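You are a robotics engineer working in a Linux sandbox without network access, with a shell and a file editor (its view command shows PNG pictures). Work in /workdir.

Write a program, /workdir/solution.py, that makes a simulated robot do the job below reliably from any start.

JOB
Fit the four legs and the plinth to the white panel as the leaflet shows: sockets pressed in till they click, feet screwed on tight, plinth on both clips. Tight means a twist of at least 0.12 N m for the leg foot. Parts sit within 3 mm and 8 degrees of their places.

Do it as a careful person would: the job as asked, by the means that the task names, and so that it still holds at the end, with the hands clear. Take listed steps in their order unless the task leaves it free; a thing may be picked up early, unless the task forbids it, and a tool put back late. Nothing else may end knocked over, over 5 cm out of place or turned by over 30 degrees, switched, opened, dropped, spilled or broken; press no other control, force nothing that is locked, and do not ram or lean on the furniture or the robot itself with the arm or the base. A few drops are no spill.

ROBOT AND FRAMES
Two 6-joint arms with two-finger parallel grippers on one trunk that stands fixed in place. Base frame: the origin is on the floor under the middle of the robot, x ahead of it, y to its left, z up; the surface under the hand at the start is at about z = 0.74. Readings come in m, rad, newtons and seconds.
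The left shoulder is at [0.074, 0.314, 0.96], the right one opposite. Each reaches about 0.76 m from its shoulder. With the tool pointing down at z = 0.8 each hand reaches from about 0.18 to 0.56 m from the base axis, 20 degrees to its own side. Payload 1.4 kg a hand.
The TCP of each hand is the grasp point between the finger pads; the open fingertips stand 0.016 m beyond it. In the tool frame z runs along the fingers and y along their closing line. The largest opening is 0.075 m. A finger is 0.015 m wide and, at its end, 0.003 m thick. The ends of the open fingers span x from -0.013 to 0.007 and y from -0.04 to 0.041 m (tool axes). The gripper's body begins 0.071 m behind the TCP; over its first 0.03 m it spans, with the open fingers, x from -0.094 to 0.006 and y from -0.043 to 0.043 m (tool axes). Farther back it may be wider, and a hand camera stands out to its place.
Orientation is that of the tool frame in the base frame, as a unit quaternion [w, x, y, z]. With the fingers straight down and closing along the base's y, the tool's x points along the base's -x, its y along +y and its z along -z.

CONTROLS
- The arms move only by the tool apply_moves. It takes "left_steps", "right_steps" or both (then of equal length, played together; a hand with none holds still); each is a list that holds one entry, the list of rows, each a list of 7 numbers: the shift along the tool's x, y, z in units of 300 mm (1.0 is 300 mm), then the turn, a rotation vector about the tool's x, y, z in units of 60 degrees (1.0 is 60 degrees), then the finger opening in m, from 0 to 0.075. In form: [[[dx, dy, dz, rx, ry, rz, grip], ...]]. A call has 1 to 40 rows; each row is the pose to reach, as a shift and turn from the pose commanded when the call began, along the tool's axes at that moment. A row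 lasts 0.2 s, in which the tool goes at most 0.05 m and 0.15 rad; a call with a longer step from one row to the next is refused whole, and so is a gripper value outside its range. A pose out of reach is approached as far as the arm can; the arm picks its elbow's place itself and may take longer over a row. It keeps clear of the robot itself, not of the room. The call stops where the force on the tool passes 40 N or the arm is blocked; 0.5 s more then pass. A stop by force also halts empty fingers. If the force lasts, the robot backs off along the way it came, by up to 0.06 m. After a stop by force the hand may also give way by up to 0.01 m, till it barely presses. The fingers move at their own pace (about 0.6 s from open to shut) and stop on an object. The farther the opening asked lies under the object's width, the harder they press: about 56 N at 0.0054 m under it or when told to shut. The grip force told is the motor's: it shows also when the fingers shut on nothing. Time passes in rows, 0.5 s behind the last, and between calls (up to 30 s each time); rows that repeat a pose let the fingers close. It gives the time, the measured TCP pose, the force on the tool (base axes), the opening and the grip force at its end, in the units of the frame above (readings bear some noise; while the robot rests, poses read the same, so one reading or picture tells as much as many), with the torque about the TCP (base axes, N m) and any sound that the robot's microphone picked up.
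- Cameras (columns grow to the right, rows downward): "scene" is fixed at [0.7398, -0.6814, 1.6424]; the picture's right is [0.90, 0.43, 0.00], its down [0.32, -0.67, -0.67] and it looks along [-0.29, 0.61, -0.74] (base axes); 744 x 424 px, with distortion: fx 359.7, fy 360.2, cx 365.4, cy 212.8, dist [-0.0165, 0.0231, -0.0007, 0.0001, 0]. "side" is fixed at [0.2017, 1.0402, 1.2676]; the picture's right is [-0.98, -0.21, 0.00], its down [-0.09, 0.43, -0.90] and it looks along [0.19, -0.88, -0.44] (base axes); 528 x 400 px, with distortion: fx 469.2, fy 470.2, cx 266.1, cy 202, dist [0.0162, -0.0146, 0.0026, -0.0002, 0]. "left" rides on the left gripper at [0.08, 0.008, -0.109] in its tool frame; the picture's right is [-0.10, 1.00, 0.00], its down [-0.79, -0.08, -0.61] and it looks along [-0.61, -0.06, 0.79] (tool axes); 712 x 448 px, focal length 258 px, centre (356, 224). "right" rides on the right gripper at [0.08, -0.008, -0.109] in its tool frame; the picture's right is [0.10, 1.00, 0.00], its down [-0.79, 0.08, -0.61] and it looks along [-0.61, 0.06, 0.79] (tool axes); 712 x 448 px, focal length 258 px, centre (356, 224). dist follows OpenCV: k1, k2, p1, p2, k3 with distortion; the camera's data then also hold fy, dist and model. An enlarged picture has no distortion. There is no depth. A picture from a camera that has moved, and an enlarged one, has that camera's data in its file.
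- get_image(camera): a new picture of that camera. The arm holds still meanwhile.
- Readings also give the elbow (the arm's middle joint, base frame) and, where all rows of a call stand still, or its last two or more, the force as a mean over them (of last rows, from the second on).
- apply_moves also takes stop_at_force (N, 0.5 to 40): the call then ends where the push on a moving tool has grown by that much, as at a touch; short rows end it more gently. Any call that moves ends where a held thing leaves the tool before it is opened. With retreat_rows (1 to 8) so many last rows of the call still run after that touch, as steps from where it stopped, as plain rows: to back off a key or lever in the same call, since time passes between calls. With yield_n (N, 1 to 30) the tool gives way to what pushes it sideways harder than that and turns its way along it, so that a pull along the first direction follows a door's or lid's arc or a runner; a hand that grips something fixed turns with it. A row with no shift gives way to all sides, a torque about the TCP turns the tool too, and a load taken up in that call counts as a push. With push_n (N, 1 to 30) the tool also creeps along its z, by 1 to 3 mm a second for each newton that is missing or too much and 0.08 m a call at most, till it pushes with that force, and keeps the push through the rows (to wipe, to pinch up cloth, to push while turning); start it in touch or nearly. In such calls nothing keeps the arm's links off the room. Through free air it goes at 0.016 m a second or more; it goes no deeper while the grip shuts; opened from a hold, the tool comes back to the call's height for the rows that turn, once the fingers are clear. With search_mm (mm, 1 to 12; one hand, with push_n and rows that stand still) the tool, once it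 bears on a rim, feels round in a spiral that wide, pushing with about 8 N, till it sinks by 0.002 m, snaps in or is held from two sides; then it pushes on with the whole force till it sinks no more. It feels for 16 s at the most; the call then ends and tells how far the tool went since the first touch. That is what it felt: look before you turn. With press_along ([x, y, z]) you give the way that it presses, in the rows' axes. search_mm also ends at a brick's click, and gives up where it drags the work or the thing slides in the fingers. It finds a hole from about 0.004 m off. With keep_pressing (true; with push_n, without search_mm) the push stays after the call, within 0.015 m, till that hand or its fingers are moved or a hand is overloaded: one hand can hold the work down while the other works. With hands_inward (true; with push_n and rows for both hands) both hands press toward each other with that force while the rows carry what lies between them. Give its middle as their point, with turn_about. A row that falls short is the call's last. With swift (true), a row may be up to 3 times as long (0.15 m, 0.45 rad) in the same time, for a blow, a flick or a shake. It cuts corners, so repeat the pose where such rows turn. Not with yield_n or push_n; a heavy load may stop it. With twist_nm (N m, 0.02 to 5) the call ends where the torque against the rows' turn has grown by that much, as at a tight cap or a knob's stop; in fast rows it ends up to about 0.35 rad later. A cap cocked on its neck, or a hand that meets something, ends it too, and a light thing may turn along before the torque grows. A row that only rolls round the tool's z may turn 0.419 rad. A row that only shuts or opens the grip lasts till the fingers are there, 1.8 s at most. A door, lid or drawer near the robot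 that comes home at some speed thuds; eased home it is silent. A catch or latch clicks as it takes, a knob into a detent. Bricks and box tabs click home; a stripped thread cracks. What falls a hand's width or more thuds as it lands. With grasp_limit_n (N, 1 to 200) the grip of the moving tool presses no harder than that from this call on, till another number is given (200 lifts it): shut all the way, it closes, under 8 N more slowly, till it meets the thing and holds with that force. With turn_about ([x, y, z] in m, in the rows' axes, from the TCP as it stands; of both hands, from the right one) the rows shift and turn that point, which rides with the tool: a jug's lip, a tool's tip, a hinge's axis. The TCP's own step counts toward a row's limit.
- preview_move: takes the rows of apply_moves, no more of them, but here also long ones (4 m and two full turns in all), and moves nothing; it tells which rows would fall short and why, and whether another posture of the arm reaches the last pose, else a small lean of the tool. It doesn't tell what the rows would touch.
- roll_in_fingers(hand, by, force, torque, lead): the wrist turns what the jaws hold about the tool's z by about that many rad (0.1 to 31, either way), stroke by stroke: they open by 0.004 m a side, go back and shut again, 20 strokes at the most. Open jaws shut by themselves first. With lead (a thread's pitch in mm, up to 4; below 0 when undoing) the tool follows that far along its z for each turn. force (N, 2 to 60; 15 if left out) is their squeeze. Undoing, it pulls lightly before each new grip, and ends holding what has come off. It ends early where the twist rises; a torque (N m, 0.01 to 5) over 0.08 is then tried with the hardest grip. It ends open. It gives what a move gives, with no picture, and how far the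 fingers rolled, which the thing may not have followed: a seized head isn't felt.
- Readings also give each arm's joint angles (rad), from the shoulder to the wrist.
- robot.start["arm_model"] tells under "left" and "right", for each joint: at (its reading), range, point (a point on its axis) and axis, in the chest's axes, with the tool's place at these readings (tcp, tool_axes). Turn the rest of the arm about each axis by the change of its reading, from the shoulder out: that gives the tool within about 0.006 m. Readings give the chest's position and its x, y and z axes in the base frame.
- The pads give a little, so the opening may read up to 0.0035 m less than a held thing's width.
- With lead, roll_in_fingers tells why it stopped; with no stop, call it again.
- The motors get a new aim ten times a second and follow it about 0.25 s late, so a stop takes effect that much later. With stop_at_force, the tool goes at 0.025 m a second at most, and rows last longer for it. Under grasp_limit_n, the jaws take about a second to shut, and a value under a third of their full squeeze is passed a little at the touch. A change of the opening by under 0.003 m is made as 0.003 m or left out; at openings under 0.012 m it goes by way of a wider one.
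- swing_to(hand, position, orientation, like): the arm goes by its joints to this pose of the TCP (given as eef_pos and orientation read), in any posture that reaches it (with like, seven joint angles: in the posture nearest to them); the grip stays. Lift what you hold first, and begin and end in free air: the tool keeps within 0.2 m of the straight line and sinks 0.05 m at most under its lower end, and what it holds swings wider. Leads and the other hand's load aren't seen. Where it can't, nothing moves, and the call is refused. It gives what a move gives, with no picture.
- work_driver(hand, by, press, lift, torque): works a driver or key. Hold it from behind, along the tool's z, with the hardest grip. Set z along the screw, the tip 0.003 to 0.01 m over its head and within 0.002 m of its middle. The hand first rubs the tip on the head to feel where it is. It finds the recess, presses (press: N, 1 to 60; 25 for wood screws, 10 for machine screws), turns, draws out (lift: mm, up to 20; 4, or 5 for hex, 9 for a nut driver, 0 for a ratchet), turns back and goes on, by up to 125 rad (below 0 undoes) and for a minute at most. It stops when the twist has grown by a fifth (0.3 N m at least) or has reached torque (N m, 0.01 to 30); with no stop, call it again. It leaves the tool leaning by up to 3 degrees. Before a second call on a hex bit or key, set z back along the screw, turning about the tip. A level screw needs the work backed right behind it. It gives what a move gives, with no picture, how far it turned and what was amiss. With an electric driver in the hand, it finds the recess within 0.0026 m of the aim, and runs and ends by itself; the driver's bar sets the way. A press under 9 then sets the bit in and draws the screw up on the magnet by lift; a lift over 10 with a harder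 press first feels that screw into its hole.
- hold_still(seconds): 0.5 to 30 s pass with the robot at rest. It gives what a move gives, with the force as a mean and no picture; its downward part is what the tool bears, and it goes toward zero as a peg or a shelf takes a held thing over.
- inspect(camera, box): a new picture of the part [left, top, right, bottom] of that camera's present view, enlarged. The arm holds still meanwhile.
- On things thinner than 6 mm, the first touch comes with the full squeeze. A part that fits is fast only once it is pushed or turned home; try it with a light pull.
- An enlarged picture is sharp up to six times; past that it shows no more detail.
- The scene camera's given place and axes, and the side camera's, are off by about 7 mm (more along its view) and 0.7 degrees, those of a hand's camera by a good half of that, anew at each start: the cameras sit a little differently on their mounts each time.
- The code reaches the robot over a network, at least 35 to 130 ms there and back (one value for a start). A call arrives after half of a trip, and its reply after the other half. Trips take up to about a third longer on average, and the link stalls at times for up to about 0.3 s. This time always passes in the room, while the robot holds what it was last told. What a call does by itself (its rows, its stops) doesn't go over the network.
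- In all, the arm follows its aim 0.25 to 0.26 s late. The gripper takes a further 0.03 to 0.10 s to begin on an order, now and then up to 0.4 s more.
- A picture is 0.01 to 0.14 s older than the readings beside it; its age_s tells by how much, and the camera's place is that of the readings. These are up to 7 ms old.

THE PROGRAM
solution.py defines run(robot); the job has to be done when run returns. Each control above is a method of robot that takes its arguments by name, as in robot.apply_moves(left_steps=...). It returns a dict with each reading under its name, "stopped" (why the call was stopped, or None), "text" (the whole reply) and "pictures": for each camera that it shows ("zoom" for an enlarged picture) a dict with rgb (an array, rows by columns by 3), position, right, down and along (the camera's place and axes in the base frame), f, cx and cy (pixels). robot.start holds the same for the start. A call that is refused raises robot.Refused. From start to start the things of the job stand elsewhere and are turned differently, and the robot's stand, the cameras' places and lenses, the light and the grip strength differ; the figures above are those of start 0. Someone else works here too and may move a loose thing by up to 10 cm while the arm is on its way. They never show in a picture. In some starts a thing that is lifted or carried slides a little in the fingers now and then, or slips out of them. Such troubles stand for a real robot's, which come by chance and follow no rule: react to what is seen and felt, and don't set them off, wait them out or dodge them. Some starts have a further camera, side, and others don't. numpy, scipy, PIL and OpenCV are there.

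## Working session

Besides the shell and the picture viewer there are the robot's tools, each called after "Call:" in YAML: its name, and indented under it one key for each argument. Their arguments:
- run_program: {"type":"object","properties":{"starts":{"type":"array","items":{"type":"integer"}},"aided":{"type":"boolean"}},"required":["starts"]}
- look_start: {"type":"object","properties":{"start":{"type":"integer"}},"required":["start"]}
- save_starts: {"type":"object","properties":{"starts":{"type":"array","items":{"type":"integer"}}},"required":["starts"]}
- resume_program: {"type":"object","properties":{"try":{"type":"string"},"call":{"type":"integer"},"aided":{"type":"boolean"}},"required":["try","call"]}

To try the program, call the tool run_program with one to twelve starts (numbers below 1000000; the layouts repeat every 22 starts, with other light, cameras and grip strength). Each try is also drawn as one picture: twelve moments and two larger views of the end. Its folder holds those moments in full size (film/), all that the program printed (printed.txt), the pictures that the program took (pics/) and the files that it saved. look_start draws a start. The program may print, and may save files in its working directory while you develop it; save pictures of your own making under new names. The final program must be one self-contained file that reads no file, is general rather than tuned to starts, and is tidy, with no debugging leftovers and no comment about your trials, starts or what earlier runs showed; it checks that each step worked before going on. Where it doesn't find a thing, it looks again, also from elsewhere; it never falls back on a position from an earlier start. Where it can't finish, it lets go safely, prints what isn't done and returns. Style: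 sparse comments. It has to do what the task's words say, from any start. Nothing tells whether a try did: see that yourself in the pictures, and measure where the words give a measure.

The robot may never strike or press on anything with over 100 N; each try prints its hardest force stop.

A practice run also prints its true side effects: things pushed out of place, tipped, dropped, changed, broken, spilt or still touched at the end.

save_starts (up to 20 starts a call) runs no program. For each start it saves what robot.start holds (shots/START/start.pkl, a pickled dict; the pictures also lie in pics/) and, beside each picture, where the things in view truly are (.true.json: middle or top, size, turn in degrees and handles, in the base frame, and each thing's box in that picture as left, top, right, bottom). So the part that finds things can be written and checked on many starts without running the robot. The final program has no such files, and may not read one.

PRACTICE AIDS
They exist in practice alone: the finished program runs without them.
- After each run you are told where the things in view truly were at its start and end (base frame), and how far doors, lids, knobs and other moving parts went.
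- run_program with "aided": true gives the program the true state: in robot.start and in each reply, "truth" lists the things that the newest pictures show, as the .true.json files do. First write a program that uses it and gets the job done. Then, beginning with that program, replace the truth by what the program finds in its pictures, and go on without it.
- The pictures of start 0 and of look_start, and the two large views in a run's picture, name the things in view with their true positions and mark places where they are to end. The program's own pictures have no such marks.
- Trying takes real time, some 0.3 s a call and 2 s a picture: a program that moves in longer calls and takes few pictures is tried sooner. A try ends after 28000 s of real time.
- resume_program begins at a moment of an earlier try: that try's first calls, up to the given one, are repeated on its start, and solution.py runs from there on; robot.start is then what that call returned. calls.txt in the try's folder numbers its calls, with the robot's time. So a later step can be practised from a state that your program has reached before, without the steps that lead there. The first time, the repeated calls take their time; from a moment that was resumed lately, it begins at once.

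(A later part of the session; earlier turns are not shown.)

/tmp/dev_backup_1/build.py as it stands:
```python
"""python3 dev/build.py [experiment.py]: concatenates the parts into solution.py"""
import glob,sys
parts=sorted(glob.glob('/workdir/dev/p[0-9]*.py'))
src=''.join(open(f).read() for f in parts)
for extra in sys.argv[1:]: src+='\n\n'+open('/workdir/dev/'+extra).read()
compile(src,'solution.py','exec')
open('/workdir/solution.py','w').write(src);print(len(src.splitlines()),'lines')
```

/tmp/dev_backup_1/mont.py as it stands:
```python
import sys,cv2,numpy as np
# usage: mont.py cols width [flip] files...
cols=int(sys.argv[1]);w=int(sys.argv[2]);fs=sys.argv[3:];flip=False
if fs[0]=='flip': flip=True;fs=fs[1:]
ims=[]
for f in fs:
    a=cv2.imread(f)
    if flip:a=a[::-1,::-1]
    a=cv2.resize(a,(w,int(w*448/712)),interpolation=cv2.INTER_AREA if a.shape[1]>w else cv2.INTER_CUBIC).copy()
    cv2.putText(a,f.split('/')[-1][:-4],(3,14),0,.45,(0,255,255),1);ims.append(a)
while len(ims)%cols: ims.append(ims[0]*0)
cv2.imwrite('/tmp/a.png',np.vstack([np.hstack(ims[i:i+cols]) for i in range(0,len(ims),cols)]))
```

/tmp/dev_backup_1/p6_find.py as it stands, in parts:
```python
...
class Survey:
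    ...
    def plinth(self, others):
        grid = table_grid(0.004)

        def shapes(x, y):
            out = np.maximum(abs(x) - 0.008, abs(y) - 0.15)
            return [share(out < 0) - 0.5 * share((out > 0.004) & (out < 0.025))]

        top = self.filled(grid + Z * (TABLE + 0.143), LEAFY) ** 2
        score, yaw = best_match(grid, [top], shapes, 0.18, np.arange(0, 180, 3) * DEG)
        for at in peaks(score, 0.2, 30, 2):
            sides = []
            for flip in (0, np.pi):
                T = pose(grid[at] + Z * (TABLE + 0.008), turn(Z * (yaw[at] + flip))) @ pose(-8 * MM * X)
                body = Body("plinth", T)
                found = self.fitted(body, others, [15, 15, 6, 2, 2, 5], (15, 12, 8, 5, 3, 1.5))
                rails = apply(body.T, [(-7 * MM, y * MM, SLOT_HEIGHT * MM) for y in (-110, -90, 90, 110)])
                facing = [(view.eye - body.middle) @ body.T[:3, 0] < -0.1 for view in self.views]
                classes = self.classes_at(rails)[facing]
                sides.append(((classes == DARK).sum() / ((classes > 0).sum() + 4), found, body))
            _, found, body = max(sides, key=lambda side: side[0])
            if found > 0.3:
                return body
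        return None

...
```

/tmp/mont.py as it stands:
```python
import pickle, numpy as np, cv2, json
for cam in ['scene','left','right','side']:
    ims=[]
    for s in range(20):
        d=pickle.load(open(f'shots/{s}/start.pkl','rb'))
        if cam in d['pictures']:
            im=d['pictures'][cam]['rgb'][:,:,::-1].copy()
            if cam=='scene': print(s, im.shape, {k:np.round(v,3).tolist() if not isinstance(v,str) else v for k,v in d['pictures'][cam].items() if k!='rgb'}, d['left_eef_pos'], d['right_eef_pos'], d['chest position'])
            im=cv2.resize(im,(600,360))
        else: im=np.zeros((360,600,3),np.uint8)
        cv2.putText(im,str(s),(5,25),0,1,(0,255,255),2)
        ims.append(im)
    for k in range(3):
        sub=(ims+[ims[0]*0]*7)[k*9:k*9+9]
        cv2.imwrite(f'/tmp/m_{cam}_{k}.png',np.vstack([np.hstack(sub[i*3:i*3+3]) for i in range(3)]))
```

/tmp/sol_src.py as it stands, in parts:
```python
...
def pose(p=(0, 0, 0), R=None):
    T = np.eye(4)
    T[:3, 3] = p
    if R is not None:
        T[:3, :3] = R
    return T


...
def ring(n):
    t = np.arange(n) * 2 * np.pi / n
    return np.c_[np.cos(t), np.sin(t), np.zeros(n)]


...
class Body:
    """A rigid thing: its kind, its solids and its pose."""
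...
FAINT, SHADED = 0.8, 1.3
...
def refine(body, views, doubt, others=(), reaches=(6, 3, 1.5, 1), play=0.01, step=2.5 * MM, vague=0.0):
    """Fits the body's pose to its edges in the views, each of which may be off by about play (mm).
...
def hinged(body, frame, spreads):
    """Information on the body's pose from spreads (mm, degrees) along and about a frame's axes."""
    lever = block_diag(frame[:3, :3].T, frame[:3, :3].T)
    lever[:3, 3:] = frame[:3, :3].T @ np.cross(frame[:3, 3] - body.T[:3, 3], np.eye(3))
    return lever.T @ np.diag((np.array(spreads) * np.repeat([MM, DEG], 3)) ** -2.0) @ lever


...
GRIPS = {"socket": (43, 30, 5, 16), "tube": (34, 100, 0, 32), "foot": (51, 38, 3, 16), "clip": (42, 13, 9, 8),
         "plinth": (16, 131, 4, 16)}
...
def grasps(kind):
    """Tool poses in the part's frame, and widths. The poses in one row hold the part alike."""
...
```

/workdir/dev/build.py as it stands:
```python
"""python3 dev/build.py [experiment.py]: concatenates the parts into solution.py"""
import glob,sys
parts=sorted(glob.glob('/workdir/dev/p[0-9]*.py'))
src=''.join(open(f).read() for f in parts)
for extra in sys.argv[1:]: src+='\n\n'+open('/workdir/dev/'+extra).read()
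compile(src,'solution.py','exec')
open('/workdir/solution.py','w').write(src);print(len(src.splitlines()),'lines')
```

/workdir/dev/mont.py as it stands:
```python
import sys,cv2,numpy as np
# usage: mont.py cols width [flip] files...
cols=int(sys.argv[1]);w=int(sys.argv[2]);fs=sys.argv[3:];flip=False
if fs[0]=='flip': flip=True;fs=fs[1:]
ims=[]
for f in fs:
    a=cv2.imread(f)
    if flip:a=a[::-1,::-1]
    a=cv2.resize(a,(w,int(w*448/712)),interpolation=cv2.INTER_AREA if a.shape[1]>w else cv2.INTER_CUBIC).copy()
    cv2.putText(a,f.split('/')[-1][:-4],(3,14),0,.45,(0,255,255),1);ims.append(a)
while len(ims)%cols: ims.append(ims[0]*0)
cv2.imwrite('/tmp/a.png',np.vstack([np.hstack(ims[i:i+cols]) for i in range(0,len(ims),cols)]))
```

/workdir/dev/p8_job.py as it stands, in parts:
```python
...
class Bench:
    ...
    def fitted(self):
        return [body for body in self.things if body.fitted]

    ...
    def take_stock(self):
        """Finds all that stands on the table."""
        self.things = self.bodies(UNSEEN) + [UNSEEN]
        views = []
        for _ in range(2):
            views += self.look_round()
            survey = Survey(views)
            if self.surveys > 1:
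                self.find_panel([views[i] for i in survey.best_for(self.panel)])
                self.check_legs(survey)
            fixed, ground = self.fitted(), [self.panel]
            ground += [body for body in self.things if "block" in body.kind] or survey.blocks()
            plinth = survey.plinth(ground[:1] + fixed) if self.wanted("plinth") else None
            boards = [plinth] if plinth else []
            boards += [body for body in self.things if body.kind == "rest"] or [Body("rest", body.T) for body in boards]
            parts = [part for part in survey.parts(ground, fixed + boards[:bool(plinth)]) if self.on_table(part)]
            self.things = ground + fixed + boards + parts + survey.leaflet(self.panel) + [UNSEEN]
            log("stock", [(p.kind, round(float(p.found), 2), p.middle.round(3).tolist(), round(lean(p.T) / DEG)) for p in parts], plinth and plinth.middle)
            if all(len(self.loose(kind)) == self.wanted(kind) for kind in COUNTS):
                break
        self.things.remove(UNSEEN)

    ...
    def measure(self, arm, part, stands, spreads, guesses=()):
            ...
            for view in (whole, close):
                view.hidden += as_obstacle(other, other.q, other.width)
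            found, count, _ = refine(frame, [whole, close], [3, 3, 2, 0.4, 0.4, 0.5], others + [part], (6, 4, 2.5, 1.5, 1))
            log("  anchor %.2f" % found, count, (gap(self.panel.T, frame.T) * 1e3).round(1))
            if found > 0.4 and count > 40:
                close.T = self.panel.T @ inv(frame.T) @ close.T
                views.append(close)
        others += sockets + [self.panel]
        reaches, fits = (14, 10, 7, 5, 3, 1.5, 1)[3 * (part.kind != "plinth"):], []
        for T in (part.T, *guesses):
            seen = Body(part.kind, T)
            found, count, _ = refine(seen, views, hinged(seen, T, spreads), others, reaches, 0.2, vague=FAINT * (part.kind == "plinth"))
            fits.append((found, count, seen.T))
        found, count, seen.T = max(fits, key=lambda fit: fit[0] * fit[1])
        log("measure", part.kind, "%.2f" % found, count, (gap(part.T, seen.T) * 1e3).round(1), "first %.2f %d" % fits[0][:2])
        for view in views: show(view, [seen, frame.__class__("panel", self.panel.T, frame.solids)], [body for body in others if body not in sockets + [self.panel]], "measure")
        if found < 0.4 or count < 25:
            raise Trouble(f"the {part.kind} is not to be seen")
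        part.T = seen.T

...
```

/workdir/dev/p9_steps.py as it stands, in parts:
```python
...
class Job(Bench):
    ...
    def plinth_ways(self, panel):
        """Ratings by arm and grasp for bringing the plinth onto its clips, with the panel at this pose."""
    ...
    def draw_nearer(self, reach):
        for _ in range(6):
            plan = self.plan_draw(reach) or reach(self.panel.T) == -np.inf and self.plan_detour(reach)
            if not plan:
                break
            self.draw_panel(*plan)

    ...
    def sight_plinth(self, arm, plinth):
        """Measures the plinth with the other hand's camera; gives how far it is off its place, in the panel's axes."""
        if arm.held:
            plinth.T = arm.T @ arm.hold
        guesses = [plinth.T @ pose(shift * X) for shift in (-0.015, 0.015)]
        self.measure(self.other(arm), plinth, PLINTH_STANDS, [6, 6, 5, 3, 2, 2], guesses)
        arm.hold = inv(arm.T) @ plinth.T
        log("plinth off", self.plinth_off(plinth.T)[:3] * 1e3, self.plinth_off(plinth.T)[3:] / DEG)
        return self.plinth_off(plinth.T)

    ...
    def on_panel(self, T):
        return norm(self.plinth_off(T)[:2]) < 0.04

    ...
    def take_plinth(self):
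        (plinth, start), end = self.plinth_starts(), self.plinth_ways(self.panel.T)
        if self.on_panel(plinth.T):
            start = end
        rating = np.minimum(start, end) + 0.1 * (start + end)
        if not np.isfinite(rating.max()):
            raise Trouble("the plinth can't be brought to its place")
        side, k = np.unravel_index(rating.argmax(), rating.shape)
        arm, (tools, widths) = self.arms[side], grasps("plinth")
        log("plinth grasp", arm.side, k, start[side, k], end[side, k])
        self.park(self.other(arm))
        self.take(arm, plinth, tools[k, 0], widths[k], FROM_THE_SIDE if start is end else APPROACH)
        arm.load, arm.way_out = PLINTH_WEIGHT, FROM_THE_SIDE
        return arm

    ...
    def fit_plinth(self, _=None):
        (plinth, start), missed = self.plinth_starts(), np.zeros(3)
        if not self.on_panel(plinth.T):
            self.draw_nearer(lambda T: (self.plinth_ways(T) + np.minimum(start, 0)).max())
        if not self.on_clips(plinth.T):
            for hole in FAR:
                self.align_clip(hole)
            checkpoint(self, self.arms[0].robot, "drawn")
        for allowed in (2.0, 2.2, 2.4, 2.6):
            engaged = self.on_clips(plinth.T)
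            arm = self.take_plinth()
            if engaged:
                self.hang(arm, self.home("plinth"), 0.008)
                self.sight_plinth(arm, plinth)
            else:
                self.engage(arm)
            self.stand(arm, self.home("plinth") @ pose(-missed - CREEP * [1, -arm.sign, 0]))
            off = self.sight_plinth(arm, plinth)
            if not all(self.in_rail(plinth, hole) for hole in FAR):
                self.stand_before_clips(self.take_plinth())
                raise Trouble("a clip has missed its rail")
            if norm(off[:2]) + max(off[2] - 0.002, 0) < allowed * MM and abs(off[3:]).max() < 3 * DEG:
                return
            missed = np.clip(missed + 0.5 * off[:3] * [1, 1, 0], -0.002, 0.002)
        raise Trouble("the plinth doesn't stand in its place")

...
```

```bash
cd /workdir; python3 - <<'E'
def sub(f,a,b):
    s=open(f).read(); assert s.count(a)==1,(f,a,s.count(a)); open(f,'w').write(s.replace(a,b))
sub('dev/p8_job.py','''        reaches, fits = (14, 10, 7, 5, 3, 1.5, 1)[3 * (part.kind != "plinth"):], []
        for T in (part.T, *guesses):
            seen = Body(part.kind, T)
            found, count, _ = refine(seen, views, hinged(seen, T, spreads), others, reaches, 0.2, vague=FAINT * (part.kind == "plinth"))
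            fits.append((found, count, seen.T))
        found, count, seen.T = max(fits, key=lambda fit: fit[0] * fit[1])
''','''        reaches, vague = ((14, 10, 7, 5, 3, 1.5, 1), FAINT) if part.kind == "plinth" else ((5, 3, 1.5, 1), 0.0)

        def fit(T):
            body = Body(part.kind, T)
            return *refine(body, views, hinged(body, T, spreads), others, reaches, 0.2, vague=vague)[:2], body

        fits = [fit(T) for T in (part.T, *guesses)]
        for _ in range(3):
            found, count, seen = max(fits, key=lambda one: one[0] * one[1])
            fits.append(fit(seen.T))
''')
f='dev/p9_steps.py'
sub(f,'''        guesses = [plinth.T @ pose(shift * X) for shift in (-0.015, 0.015)]''','''        guesses = [plinth.T @ pose(shift) for shift in ring(4) * [0.015, 0.011, 0]]''')
sub(f,'''        if not self.on_panel(plinth.T):
            self.draw_nearer(''','''        if self.on_panel(plinth.T):
            self.sight_plinth(self.arms[self.plinth_ways(self.panel.T).max(1).argmax()], plinth)
        else:
            self.draw_nearer(''')
sub('dev/p6_find.py','''                found = self.fitted(body, others, [15, 15, 6, 2, 2, 5], (15, 12, 8, 5, 3, 1.5))
''','''                for _ in range(2):
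                    found = self.fitted(body, others, [15, 15, 6, 2, 2, 5], (15, 12, 8, 5, 3, 1.5))
''')
E
dev/LL 060_start31 230 | sed -n 1,14p; grep -h "short" runs/05[5-9]*/log.txt runs/06*/log.txt | cut -c1-260 | head -20
```

```text
case ['056_start31', '1548'] 0.14999999999999458
##### fit_plinth None t2401 t2392
detour 1.25 [-0.04    0.008   0.      0.      0.     -0.1047]
draw -3.82 -> -2.59 right (-95, 100) [0.02 0.04 0.  ] [-0.0309  0.0193  0.      0.      0.      0.0222]
route 0.0030 0.0212 10
  #1551 t2417 apply_moves  right hand out of reach, approached as far as the arm can: row 16 (row 16: the arm can't take that pose from this posture; short by 0.029 m and 0.105 rad)
!!!!! the right arm was stopped: fell short
panel 0.97 653 [ 0.2  0.3  0.  -2.9 -1.6 -1.4]
leaflet 0.9246306
stock [] [ 0.5169 -0.524   0.8242]
##### fit_plinth None t2463 t2498
detour 1.26 [-0.04    0.008   0.      0.      0.     -0.1047]
draw -3.80 -> -2.59 left (-95, 100) [0.02 0.04 0.  ] [-0.0307  0.0195  0.      0.      0.      0.0209]
sight leg 0.69 110 [-2.2  0.4 -2.1  2.1 -6.4  0. ]
  #507 t661 apply_moves  left hand out of reach, approached as far as the arm can: row 4 (row 4: the arm would meet the robot's body; short by 0.004 m and 0.035 rad)
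!!!!! the left arm was stopped: fell short
  #1330 t2114 apply_moves  right hand out of reach, approached as far as the arm can: row 1 (row 1: the arm can't take that pose from this posture; short by 0.0 m and 0.052 rad)
  #246 t332 apply_moves  right hand out of reach, approached as far as the arm can: row 2 (row 2: the arm would meet the robot's body; short by 0.007 m and 0.017 rad)
!!!!! the right arm was stopped: fell short
  #318 t395 apply_moves  right hand out of reach, approached as far as the arm can: row 4 (row 4: the arm would meet the robot's body; short by 0.007 m and 0.0 rad)
!!!!! the right arm was stopped: fell short
  #1258 t1969 apply_moves {'grasp_limit_n': 200} right hand out of reach, approached as far as the arm can: row 1 (row 1: the arm can't take that pose from this posture; short by 0.0 m and 0.052 rad)
  #1551 t2417 apply_moves  right hand out of reach, approached as far as the arm can: row 16 (row 16: the arm can't take that pose from this posture; short by 0.029 m and 0.105 rad)
!!!!! the right arm was stopped: fell short
```

```bash
cd /workdir; python3 dev/build.py h.py; cd dev; cat > t16.py <<'E'
exec(open('ld.py').read())
for k in GRIPS: grasps(k)
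print('ok')
E
python3 t16.py
```

```text
2653 lines
ok
```

Call:
run_program:
  starts: [22,24,27,28,29,30]

```text
start 22: the program ran to its end; ended at 3534 s after 2296 calls; force stops 0; side effects: none; picture: runs/062_start22/film.png
truly, at the start (base frame, m): leg tube middle [0.327, 0.551, 0.803], turned -177.0 degrees; leg tube middle [0.63, 0.395, 0.803], turned -165.0 degrees; leg tube middle [0.38, 0.546, 0.803], turned -6.0 degrees; leg tube middle [0.587, 0.25, 0.803], turned 83.0 degrees; plinth clip middle [0.436, 0.48, 0.748], turned 169.0 degrees; plinth clip middle [0.649, 0.501, 0.748], turned -98.0 degrees; plinth board middle [0.483, -0.346, 0.82], turned 176.0 degrees; leg socket middle [0.319, 0.438, 0.76], turned 172.0 degrees; leg socket middle [0.294, 0.271, 0.761], turned 79.0 degrees; leg socket middle [0.495, 0.362, 0.761], turned -69.0 degrees; leg socket middle [0.516, 0.272, 0.76], turned -19.0 degrees; leg foot middle [0.316, -0.186, 0.762], turned -17.0 degrees; leg foot middle [0.62, -0.17, 0.762], turned 180.0 degrees; leg foot middle [0.462, -0.459, 0.762], turned 180.0 degrees; leg foot middle [0.486, -0.242, 0.768], turned -88.0 degrees; plinth rest middle [0.483, -0.35, 0.757], turned -94.0 degrees
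truly, at the end (base frame, m): leg tube middle [0.34, 0.165, 0.825], turned 21.0 degrees; leg tube middle [0.469, -0.055, 0.825], turned 41.0 degrees; leg tube middle [0.309, -0.032, 0.826], turned -170.0 degrees; leg tube middle [0.498, 0.143, 0.825], turned -15.0 degrees; plinth clip middle [0.477, -0.055, 0.796], turned -98.0 degrees; plinth clip middle [0.504, 0.143, 0.796], turned -96.0 degrees; plinth board middle [0.536, 0.035, 0.83], turned -98.0 degrees; leg socket middle [0.498, 0.143, 0.767], turned 7.0 degrees; leg socket middle [0.34, 0.166, 0.768], turned -20.0 degrees; leg socket middle [0.47, -0.055, 0.767], turned -124.0 degrees; leg socket middle [0.311, -0.032, 0.769], turned 100.0 degrees; leg foot middle [0.498, 0.143, 0.886], turned -66.0 degrees; leg foot middle [0.339, 0.165, 0.886], turned 136.0 degrees; leg foot middle [0.469, -0.055, 0.886], turned 134.0 degrees; leg foot middle [0.307, -0.031, 0.887], turned -147.0 degrees; socket block middle [0.394, 0.311, 0.749], turned -90.0 degrees
tighten (near right leg): the left arm was stopped: fell short
fit plinth: a clip has missed its rail
fit plinth: the clip can't be gripped again
fit plinth: the clip can't be gripped again
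fit plinth: the clip can't be gripped again
solution.py:1407: RuntimeWarning: invalid value encountered in arccos
  ease = np.minimum(spare[able] / 0.25, 1) - np.arccos(-tools[able][:, 2, 2]) - abs(q[0, :, 4:]) @ [0.6, 0.15]
fit plinth: the clip can't be gripped again
fit plinth: the clip can't be gripped again
fit plinth: the clip can't be gripped again
Not done: fit plinth

start 24: the program ran to its end; ended at 2167 s after 1308 calls; force stops 0; side effects: none; picture: runs/062_start24/film.png
truly, at the start (base frame, m): leg tube middle [0.3, 0.429, 0.803], turned -15.0 degrees; leg tube middle [0.439, 0.523, 0.803], turned 159.0 degrees; leg tube middle [0.582, 0.303, 0.803], turned 83.0 degrees; leg tube middle [0.588, 0.471, 0.803], turned 169.0 degrees; plinth clip middle [0.506, 0.33, 0.748], turned 109.0 degrees; plinth clip middle [0.528, 0.224, 0.748], turned -166.0 degrees; plinth board middle [0.455, -0.43, 0.82], turned -172.0 degrees; leg socket middle [0.236, 0.325, 0.76], turned -127.0 degrees; leg socket middle [0.246, 0.232, 0.76], turned -71.0 degrees; leg socket middle [0.486, 0.416, 0.76], turned 25.0 degrees; leg socket middle [0.406, 0.225, 0.767], turned -90.0 degrees; leg foot middle [0.359, -0.254, 0.768], turned -84.0 degrees; leg foot middle [0.644, -0.254, 0.762], turned 115.0 degrees; leg foot middle [0.264, -0.205, 0.762], turned 110.0 degrees; leg foot middle [0.455, -0.332, 0.768], turned -84.0 degrees; end unit floor middle [0.41, 0.0, 0.749], turned -90.0 degrees
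truly, at the end (base frame, m): leg tube middle [0.454, 0.1, 0.825], turned -164.0 degrees; leg tube middle [0.271, -0.079, 0.825], turned -10.0 degrees; leg tube middle [0.43, -0.099, 0.825], turned -59.0 degrees; leg tube middle [0.296, 0.119, 0.825], turned 19.0 degrees; plinth clip middle [0.436, -0.1, 0.796], turned -97.0 degrees; plinth clip middle [0.46, 0.099, 0.796], turned -97.0 degrees; plinth board middle [0.48, -0.004, 0.83], turned -97.0 degrees; leg socket middle [0.295, 0.119, 0.767], turned 132.0 degrees; leg socket middle [0.43, -0.099, 0.767], turned -141.0 degrees; leg socket middle [0.271, -0.079, 0.768], turned -54.0 degrees; leg socket middle [0.454, 0.1, 0.767], turned -118.0 degrees; leg foot middle [0.43, -0.099, 0.886], turned -165.0 degrees; leg foot middle [0.296, 0.119, 0.886], turned 75.0 degrees; leg foot middle [0.454, 0.1, 0.886], turned 68.0 degrees; leg foot middle [0.271, -0.079, 0.886], turned -126.0 degrees; plinth rest middle [0.455, -0.432, 0.757], turned -82.0 degrees
fit socket (far right leg): the right arm was stopped: fell short
All steps are done.

start 27: the program ran to its end; ended at 2299 s after 1340 calls; force stops 0; side effects: none; picture: runs/062_start27/film.png
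truly, at the start (base frame, m): leg tube middle [0.466, 0.488, 0.803], turned 155.0 degrees; leg tube middle [0.381, 0.408, 0.803], turned 88.0 degrees; leg tube middle [0.603, 0.474, 0.803], turned -64.0 degrees; leg tube middle [0.693, 0.376, 0.803], turned 137.0 degrees; plinth clip middle [0.63, 0.272, 0.748], turned 175.0 degrees; plinth clip middle [0.589, 0.198, 0.748], turned -83.0 degrees; plinth board middle [0.569, -0.392, 0.82], turned 177.0 degrees; leg socket middle [0.309, 0.259, 0.76], turned -55.0 degrees; leg socket middle [0.362, 0.535, 0.76], turned 48.0 degrees; leg socket middle [0.501, 0.316, 0.767], turned -98.0 degrees; leg socket middle [0.489, 0.228, 0.767], turned -98.0 degrees; leg foot middle [0.318, -0.242, 0.762], turned 106.0 degrees; leg foot middle [0.337, -0.335, 0.762], turned 110.0 degrees; leg foot middle [0.673, -0.22, 0.762], turned -31.0 degrees; leg foot middle [0.519, -0.309, 0.768], turned -89.0 degrees; end unit floor middle [0.46, 0.0, 0.749], turned -90.0 degrees
truly, at the end (base frame, m): leg tube middle [0.299, -0.048, 0.825], turned -9.0 degrees; leg tube middle [0.516, 0.089, 0.825], turned -43.0 degrees; leg tube middle [0.451, -0.1, 0.825], turned 136.0 degrees; leg tube middle [0.364, 0.142, 0.825], turned -14.0 degrees; plinth clip middle [0.522, 0.087, 0.796], turned -109.0 degrees; plinth clip middle [0.457, -0.102, 0.796], turned -109.0 degrees; plinth board middle [0.52, -0.019, 0.83], turned -109.0 degrees; leg socket middle [0.45, -0.1, 0.767], turned -116.0 degrees; leg socket middle [0.515, 0.089, 0.768], turned -30.0 degrees; leg socket middle [0.364, 0.141, 0.767], turned -151.0 degrees; leg socket middle [0.299, -0.048, 0.767], turned -157.0 degrees; leg foot middle [0.516, 0.089, 0.886], turned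 54.0 degrees; leg foot middle [0.451, -0.1, 0.886], turned 65.0 degrees; leg foot middle [0.299, -0.048, 0.886], turned -116.0 degrees; leg foot middle [0.364, 0.142, 0.886], turned -91.0 degrees
All steps are done.

start 28: the program ran to its end; ended at 2936 s after 1868 calls; force stops 0; side effects: none; picture: runs/062_start28/film.png
truly, at the start (base frame, m): leg tube middle [0.314, 0.447, 0.803], turned 21.0 degrees; leg tube middle [0.583, 0.369, 0.803], turned -14.0 degrees; leg tube middle [0.452, 0.396, 0.803], turned 18.0 degrees; leg tube middle [0.542, 0.279, 0.803], turned 168.0 degrees; plinth clip middle [0.465, 0.507, 0.748], turned 4.0 degrees; plinth clip middle [0.538, 0.159, 0.748], turned -48.0 degrees; plinth board middle [0.486, -0.499, 0.82], turned 165.0 degrees; leg socket middle [0.223, 0.279, 0.76], turned 113.0 degrees; leg socket middle [0.344, 0.181, 0.767], turned -89.0 degrees; leg socket middle [0.431, 0.271, 0.767], turned -89.0 degrees; leg socket middle [0.432, 0.183, 0.767], turned -89.0 degrees; leg foot middle [0.263, -0.291, 0.762], turned 179.0 degrees; leg foot middle [0.365, -0.352, 0.768], turned -88.0 degrees; leg foot middle [0.558, -0.358, 0.762], turned -116.0 degrees; leg foot middle [0.647, -0.216, 0.762], turned -32.0 degrees; socket block middle [0.388, 0.226, 0.749], turned -89.0 degrees
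truly, at the end (base frame, m): leg tube middle [0.299, 0.074, 0.825], turned -155.0 degrees; leg tube middle [0.457, 0.056, 0.825], turned -139.0 degrees; leg tube middle [0.275, -0.124, 0.825], turned -134.0 degrees; leg tube middle [0.434, -0.143, 0.825], turned 27.0 degrees; plinth clip middle [0.44, -0.144, 0.796], turned -97.0 degrees; plinth clip middle [0.463, 0.055, 0.796], turned -97.0 degrees; plinth board middle [0.484, -0.049, 0.831], turned -97.0 degrees; leg socket middle [0.299, 0.074, 0.767], turned 124.0 degrees; leg socket middle [0.435, -0.143, 0.767], turned -140.0 degrees; leg socket middle [0.276, -0.124, 0.768], turned -157.0 degrees; leg socket middle [0.458, 0.056, 0.767], turned -107.0 degrees; leg foot middle [0.457, 0.056, 0.886], turned 125.0 degrees; leg foot middle [0.275, -0.124, 0.886], turned -132.0 degrees; leg foot middle [0.434, -0.143, 0.886], turned -167.0 degrees; leg foot middle [0.299, 0.074, 0.886], turned -116.0 degrees; foot block middle [0.407, -0.307, 0.752], turned -88.0 degrees
fit socket (near left leg): the left arm was stopped: fell short
fit socket (near left leg): the left arm was stopped: fell short
fit socket (near left leg): the left arm was stopped: fell short
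fit socket (near left leg): the left arm was stopped: fell short
fit clip (far left leg): the fingers missed the clip
All steps are done.

start 29: the program ran to its end; ended at 2040 s after 1261 calls; force stops 0; side effects: none; picture: runs/062_start29/film.png
truly, at the start (base frame, m): leg tube middle [0.523, 0.49, 0.803], turned 117.0 degrees; leg tube middle [0.282, 0.463, 0.803], turned 171.0 degrees; leg tube middle [0.48, 0.258, 0.803], turned -69.0 degrees; leg tube middle [0.425, 0.568, 0.803], turned 99.0 degrees; plinth clip middle [0.358, 0.482, 0.748], turned 58.0 degrees; plinth clip middle [0.546, 0.256, 0.748], turned 9.0 degrees; plinth board middle [0.441, -0.384, 0.82], turned 178.0 degrees; leg socket middle [0.523, 0.374, 0.76], turned -136.0 degrees; leg socket middle [0.225, 0.318, 0.76], turned 91.0 degrees; leg socket middle [0.406, 0.385, 0.767], turned -94.0 degrees; leg socket middle [0.401, 0.297, 0.767], turned -94.0 degrees; leg foot middle [0.266, -0.171, 0.762], turned 172.0 degrees; leg foot middle [0.291, -0.272, 0.762], turned 35.0 degrees; leg foot middle [0.465, -0.184, 0.768], turned -91.0 degrees; leg foot middle [0.596, -0.102, 0.762], turned 14.0 degrees; socket block middle [0.36, 0.344, 0.749], turned -94.0 degrees
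truly, at the end (base frame, m): leg tube middle [0.439, -0.046, 0.825], turned -32.0 degrees; leg tube middle [0.3, 0.168, 0.825], turned 180.0 degrees; leg tube middle [0.28, -0.03, 0.825], turned 155.0 degrees; leg tube middle [0.459, 0.152, 0.825], turned -46.0 degrees; plinth clip middle [0.445, -0.047, 0.796], turned -97.0 degrees; plinth clip middle [0.465, 0.151, 0.796], turned -96.0 degrees; plinth board middle [0.487, 0.048, 0.83], turned -96.0 degrees; leg socket middle [0.439, -0.047, 0.767], turned 166.0 degrees; leg socket middle [0.3, 0.169, 0.768], turned -31.0 degrees; leg socket middle [0.459, 0.152, 0.767], turned -129.0 degrees; leg socket middle [0.28, -0.03, 0.768], turned 61.0 degrees; leg foot middle [0.459, 0.152, 0.886], turned 125.0 degrees; leg foot middle [0.3, 0.168, 0.886], turned -16.0 degrees; leg foot middle [0.28, -0.03, 0.886], turned -150.0 degrees; leg foot middle [0.439, -0.046, 0.886], turned -67.0 degrees; plinth rest middle [0.441, -0.388, 0.757], turned -92.0 degrees
All steps are done.

start 30: the program ran to its end; ended at 2304 s after 1396 calls; force stops 0; side effects: none; picture: runs/062_start30/film.png
truly, at the start (base frame, m): leg tube middle [0.435, 0.36, 0.803], turned -158.0 degrees; leg tube middle [0.411, 0.453, 0.803], turned -90.0 degrees; leg tube middle [0.629, 0.066, 0.803], turned 5.0 degrees; leg tube middle [0.628, 0.243, 0.803], turned 64.0 degrees; plinth clip middle [0.629, 0.412, 0.748], turned -169.0 degrees; plinth clip middle [0.545, 0.188, 0.748], turned 114.0 degrees; plinth board middle [0.502, -0.448, 0.82], turned -179.0 degrees; leg socket middle [0.335, 0.315, 0.761], turned -131.0 degrees; leg socket middle [0.301, 0.207, 0.761], turned 61.0 degrees; leg socket middle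 [0.531, 0.469, 0.76], turned -64.0 degrees; leg socket middle [0.556, 0.273, 0.76], turned 4.0 degrees; leg foot middle [0.421, -0.275, 0.768], turned -89.0 degrees; leg foot middle [0.333, -0.263, 0.762], turned 135.0 degrees; leg foot middle [0.57, -0.312, 0.758], turned 88.0 degrees; leg foot middle [0.666, -0.222, 0.762], turned -4.0 degrees; end unit floor middle [0.46, -0.05, 0.749], turned -90.0 degrees
truly, at the end (base frame, m): leg tube middle [0.499, 0.037, 0.825], turned 68.0 degrees; leg tube middle [0.301, -0.126, 0.825], turned 109.0 degrees; leg tube middle [0.457, -0.159, 0.825], turned -108.0 degrees; leg tube middle [0.342, 0.069, 0.825], turned -61.0 degrees; plinth clip middle [0.505, 0.035, 0.796], turned -102.0 degrees; plinth clip middle [0.463, -0.161, 0.796], turned -102.0 degrees; plinth board middle [0.516, -0.069, 0.83], turned -102.0 degrees; leg socket middle [0.499, 0.037, 0.767], turned 104.0 degrees; leg socket middle [0.457, -0.159, 0.767], turned -84.0 degrees; leg socket middle [0.342, 0.07, 0.768], turned -98.0 degrees; leg socket middle [0.301, -0.126, 0.768], turned -67.0 degrees; leg foot middle [0.499, 0.037, 0.886], turned -161.0 degrees; leg foot middle [0.457, -0.159, 0.886], turned 31.0 degrees; leg foot middle [0.342, 0.069, 0.886], turned 77.0 degrees; leg foot middle [0.301, -0.126, 0.886], turned -67.0 degrees; plinth rest middle [0.502, -0.453, 0.757], turned -89.0 degrees
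All steps are done.
```

```bash
cd /workdir; dev/LL 062_start22 150 | sed -n '/fit_socket (-95, -100)/,/fit_socket (-95, 100)/p' | head -70; echo ......; dev/LL 062_start22 200 | sed -n '/##### tighten (-95, -100)/,/##### tighten (-95, 100)/p' | grep -v "^stock" | head -40
```

```text
##### fit_socket (-95, -100) t236 t128
plan socket value 3.70 left [0.5158 0.2728 0.76  ] lean 1 tilt 0 None
relook socket 0.75 152 [  0.   -0.3   1.2  -3.5 -17.2   0.2]
grasp miss [-0.1 -0.9  0.4 -1.2  2.8  3.4] open 0.061
  width 0.042 0.043000000000000003
hold 122 124 [-0.3  0.9  1.2  1.9 -2.   4.1]
hold 105 107 [-0.6  0.8 -0.2  2.4  3.4 -1.9]
seat panel 1.00 81 [ 2.   2.1  0.1  0.8 -0.6  6.7]
seat panel 1.00 56 [-0.9 -1.   0.1  0.7 -0.9 -2.1]
  press 4 [0. 0. 0.] [ 1.  -1.3  5. ] [-4.7  6.3  3.8]
  press 9 [0. 0. 0.] [ 0.5 -2.4  2.1] [ 2.3 -4.8 10. ]
  press 14 [0. 0. 0.] [ 0.3 -2.7 -0.9] [ 0.5 -1.3 14.8]
  #216 t290 apply_moves  heard: snap
  press 18 [0. 0. 0.] [-0.1 -2.4 -3.6] [ 1.1 -1.7 19.4]
relook socket 0.66 135 [ 0.1  0.1 -0.3 -7.  -8.5  0. ]
##### fit_socket (-95, 100) t297 t128
......
##### tighten (-95, -100) t1975 t1966
tightening 2.45 ('right', 'holder tilt 40', 'turner tilt 64')
sight leg 0.78 119 [-0.3 -0.6 -0.1  1.4 -5.6 -0. ]
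grasp miss [-1.1 -1.2 -2.  -9.4  7.5  3.9] open 0.066
  width 0.033 0.034
sight leg 0.55 83 [  1.6   0.2  -0.5  14.  -22.5   0. ]
grasp miss [-0.8 -0.4  0.2 -0.5  3.9  2. ] open 0.075
  #1192 t1999 apply_moves {'grasp_limit_n': 12} 
  width 0.0512 0.051
  twist 0.10 0.13 12 13.3 [ 1.2 -1.7  0.2]
  twist 0.37 0.37 12 11.3 [ 2.9  1.  -1. ]
  twist 0.29 0.32 12 11.5 [ 2.8  0.5 -1. ]
  #1202 t2017 apply_moves {'grasp_limit_n': 200} 
route -0.0111 0.0166 10
  #1207 t2028 apply_moves  left hand out of reach, approached as far as the arm can: row 6 (row 6: the arm can't take that pose from this posture; short by 0.015 m and 0.035 rad)
!!!!! the left arm was stopped: fell short
panel 0.99 578 [-0.8 -1.6  0.7 -1.3  1.7  0.2]
leaflet 0.928182
##### tighten (-95, -100) t2083 t2121
tightening 2.36 ('left', 'holder tilt 40', 'turner tilt 56')
sight leg 0.75 107 [ 0.2  0.5 -0.8 -5.7 -3.5 -0. ]
grasp miss [-0.1  0.9 -2.3  9.6 -4.  -5.1] open 0.066
  width 0.0328 0.034
sight leg 0.77 157 [ -0.5   0.2   0.1  -5.5 -13.7   0.1]
grasp miss [ 0.9  0.8  0.  -3.3 -0.3 -2.9] open 0.074
  #1299 t2166 apply_moves {'grasp_limit_n': 12} 
  width 0.0505 0.051
  twist 0.20 0.39 12 10.4 [4.6 2.1 2.5]
  twist 0.20 0.38 12 12.1 [3.1 0.4 0.6]
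  twist 0.18 0.41 12 9.7 [4.4 0.7 1.5]
  #1309 t2185 apply_moves {'grasp_limit_n': 14} 
  twist 0.15 0.33 14 8.4 [4.6 0.1 0.9]
  #1313 t2192 apply_moves {'grasp_limit_n': 16} 
  twist 0.21 0.45 16 10.2 [7.2 0.6 2.9]
  twist 0.18 0.39 16 11.1 [6.4 0.2 1.7]
  #1321 t2208 apply_moves {'grasp_limit_n': 18} 
  twist 0.23 0.49 18 15.7 [ 6.3 -0.7  2.2]
  twist 0.29 0.54 18 15.4 [ 6.  -1.3  1.1]
  #1329 t2224 apply_moves {'grasp_limit_n': 200} 
##### tighten (-95, 100) t2243 t2232
```

```bash
cd /workdir; dev/L 062_start22 | sed -n '/##### fit_plinth/,$p' | grep -v "anchor\|correct\|swing_to\|drag\|poke\|^trim\|^seated" | cut -c1-150 | head -120
```

```text
##### fit_plinth None t2312 t2303
draw -inf -> 1.51 right (-95, -100) [-0.05  0.02  0.  ] [-0.0375  0.0041  0.      0.      0.     -0.1454]
sight leg 0.77 121 [ -2.4   1.9   0.6  29.7 -17.4   0. ]
  [v109]
grasp miss [-1.1 -1.4 -2.1 -2.9  4.6 -1.4] open 0.066
  width 0.0325 0.034
  drawn 2.5 [-43.2376  18.2827  -0.4283] [-0.3 -0.4  0.9]
  drawn 3.3 [-43.785   18.0433  -0.4773] [-1.4 -1.8  2.7]
  drawn 4.1 [-43.5563  18.2493  -0.3673] [0.4 0.  1.4]
  drawn 4.8999999999999995 [-43.3642  18.3727  -0.3414] [ 4.  -2.4  1.4]
  drawn 5.699999999999999 [-50.9231  20.8598  -0.0001] [-2.9 -1.6  3.3]
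route 0.0030 0.0146 10
panel 0.99 434 [-2.  -1.2  0.2 -0.3 -0.4  8.3]
measure clip 0.95 213 [  0.    0.6  -1.2   8.1   2.4 -27.6] first 0.95 213
  [v110]
  [v111]
clip off -0.09896529435473508
measure clip 0.85 203 [ -0.3  -0.7  -1.2   2.2   4.3 -23.1] first 0.85 203
  [v112]
  [v113]
clip off -0.9132750532017995
== checkpoint 1420 drawn
plinth grasp right 4 2.641788762288408 2.0215276063382124
relook plinth 0.80 116 [ 1.4 -0.1  0.4  2.5  0.4  1.9]
  [v114]
grasp miss [ 0.6 -1.8  0.2 -0.7 -2.3 -5.8] open 0.048
  width 0.0158 0.016
weigh 5.24 [ -0.7  -1.2   6.3  -2.4 -11.9   3.2] [ 1. -1. -1.  1.  1. -1.]
weigh 5.42 [  2.4  -0.8  11.1  -4.2 -13.9   3.7] [-1. -1. -1.  1.  1. -1.]
carry 0.010751964260821673
weigh 4.62 [ -1.    9.6 -16.4   6.8   7.5   6.4] [ 1.  1. -1.  1. -1. -1.]
measure plinth 0.72 634 [ 0.1 -0.2  2.8 16.3 -5.6  6.8] first 0.72 634
  [v115]
  [v116]
  [v117]
plinth off [15.6094 -2.8916 36.1557] [0.3754 0.251  0.2425]
== checkpoint 1447 hover
  trimmed [ 1.3  2.  36.3] [ 0.7929 -0.252   0.1026]
  lowered [ 0.5  2.1 22.8] [-1.9 -1.4  0.4]
  trimmed [ 4.4  5.3 42.7] [ 1.0726 -1.0448 -0.1216]
  lowered [ 0.7  6.3 22.7] [ 1.1 -0.2  0.3]
  trimmed [-0.  -1.6 41.2] [ 0.6758 -0.1767 -0.0282]
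  lowered [-0.9 -1.4 22.2] [-0.3 -1.3  0.4]
measure clip 0.83 210 [ -0.9  -0.6  -1.    2.7   8.  -10.8] first 0.80 202
  [v118]
  [v119]
clip off -0.7202780826505365
measure clip 0.90 207 [-1.2  0.2 -0.2  1.6 -0.5 25.8] first 0.90 207
  [v120]
  [v121]
clip off 0.5663389037337352
measure plinth 0.77 688 [  2.1  -2.7  -0.2 -10.9   2.3  -3.4] first 0.75 674
  [v122]
  [v123]
  [v124]
plinth off [18.0764 -3.8931 31.1319] [-0.9328  0.6007 -0.202 ]
== checkpoint 1518 hover
  trimmed [ 1.2  1.5 33.2] [ 0.5774 -0.981   0.2505]
  lowered [ 2.2  2.2 22.3] [-6.1 -4.3 -0.4]
  trimmed [ 0.7 -0.6 32.4] [ 0.3598 -0.5638 -0.0749]
  lowered [-0.7 -2.6 15.7] [-8.1 -3.3 -4.1]
measure plinth 0.70 515 [-1.2  0.1 -0.3 -1.2  7.7 -4.6] first 0.69 511
  [v125]
  [v126]
  [v127]
plinth off [-1.8662 -2.6935 15.4808] [-0.3796  0.8337 -0.3333]
  trimmed [1.9 1.7 5.7] [ 0.2196 -0.6564  0.1085]
  lowered [1.  2.7 0.4] [-9.2 -5.2 -6.3]
  stood [0.5 5.3 1.4] [-6.3 -2.7  1.5]
measure plinth 0.76 632 [  0.4  -1.4  -0.5 -11.    1.8 -10. ] first 0.73 597
  [v128]
  [v129]
  [v130]
plinth off [0.0051 1.879  0.8498] [-0.0147 -0.1535 -0.2836]
measure clip 0.90 182 [-1.1  0.3 -0.1  7.1 -0.  20. ] first 0.89 180
  [v131]
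  [v132]
clip off 0.42728546962476827
  head [  -3.1128 -101.5104   30.5326]
measure clip 0.92 163 [   -1.2     0.2    -0.2     6.4    -0.  -1266.6] first 0.86 172
  [v133]
  [v134]
clip off -72.00647845710898
  head [-26.8678  66.6001  30.4119]
plinth grasp right 4 2.0215276063382124 2.0215276063382124
relook plinth 0.99 149 [-1.3  4.  -2.7  4.7  2.5  8.4]
  [v135]
grasp miss [-1.2 -0.8 -0.5  1.3  3.  -1. ] open 0.048
  width 0.0158 0.016
  trimmed [1.6 0.4 2.8] [ 0.1275 -0.5694  0.004 ]
  lowered [ 1.6  0.2 -3.5] [ 0.3  1.3 -2.4]
  stood [ 1.1  2.8 -2.2] [3.  1.6 2.8]
!!!!! a clip has missed its rail
== checkpoint 1615 fault
panel 0.99 294 [-0.  -0.7 -0.  -1.3  0.6 -2.4]
leaflet 0.9168806
stock [] [0.5355 0.0353 0.8305]
== checkpoint 1685 stock
##### fit_plinth None t2659 t2696
measure plinth 0.78 777 [ 1.3 -0.3  1.5 12.1 -1.4 -2.9] first 0.78 776
  [v137]
  [v138]
  [v139]
plinth off [14.0407 -2.3255  1.4081] [ 0.5673 -0.2293  0.4189]
measure clip 0.97 220 [-0.6  1.  -0.5  2.4  0.8 65.7] first 0.96 219
  [v140]
  [v141]
clip off 4.1915971481584515
regrip right -4 of -4 1.01
relook clip 0.00 0 [0. 0. 0. 0. 0. 0.]
  [v142]
grasp miss [-0.2 -0.8 -1.5 -2.   0.4 -5.1] open 0.075
  width 0.0398 0.042
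route -0.0064 0.0028 3
measure clip 0.96 222 [-0.1  0.6 -0.2  5.1  3.3  6. ] first 0.96 222
  [v143]
  [v144]
clip off 0.3417988419716479
measure clip 0.90 213 [  -1.1    0.3   -0.1    2.8   -5.  1295.5] first 0.93 158
  [v145]
```

```bash
cd /workdir; dev/L 062_start22 | sed -n '/##### fit_plinth/,$p' | grep "clip\|!!!\|regrip" | cut -c1-150 | sed -n 16,40p; cd runs/062_start22; python3 /workdir/dev/mont.py 3 660 v133_*.jpg v134_*.jpg v130_*.jpg v120_*.jpg v145_*.jpg v146_*.jpg
```

```text
regrip right -4 of -4 1.01
relook clip 0.00 0 [0. 0. 0. 0. 0. 0.]
measure clip 0.96 222 [-0.1  0.6 -0.2  5.1  3.3  6. ] first 0.96 222
clip off 0.3417988419716479
measure clip 0.90 213 [  -1.1    0.3   -0.1    2.8   -5.  1295.5] first 0.93 158
clip off 2.2195182916055534
!!!!! the clip can't be gripped again
measure clip 0.93 219 [ 0.2  0.7 -1.1  6.3  0.8  2.8] first 0.93 219
clip off 0.49989911856176816
measure clip 0.92 211 [-1.1  0.2 -0.2  4.3 -2.2 -0.9] first 0.92 211
clip off 2.1699415156615345
!!!!! the clip can't be gripped again
measure clip 0.95 220 [ 0.   0.8 -0.5  5.7 -0.  -2. ] first 0.95 220
clip off 0.38426321188959894
measure clip 0.92 213 [-1.1  0.3 -0.1  5.7 -2.4  0.1] first 0.92 213
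clip off 2.175882338083546
!!!!! the clip can't be gripped again
measure clip 0.94 223 [ 0.2  0.9 -0.7  4.5  1.5 -0.7] first 0.94 223
clip off 0.34352638053652035
measure clip 0.93 216 [-1.1  0.3 -0.1  5.1 -2.7  0.1] first 0.93 215
clip off 2.182697748671709
!!!!! the clip can't be gripped again
measure clip 0.96 224 [ 0.2  0.9 -0.8  4.3 -0.9 -1.8] first 0.96 224
clip off 0.2394217635215422
measure clip 0.93 213 [-1.1  0.3 -0.2  4.8 -2.9 -0.3] first 0.93 213
```

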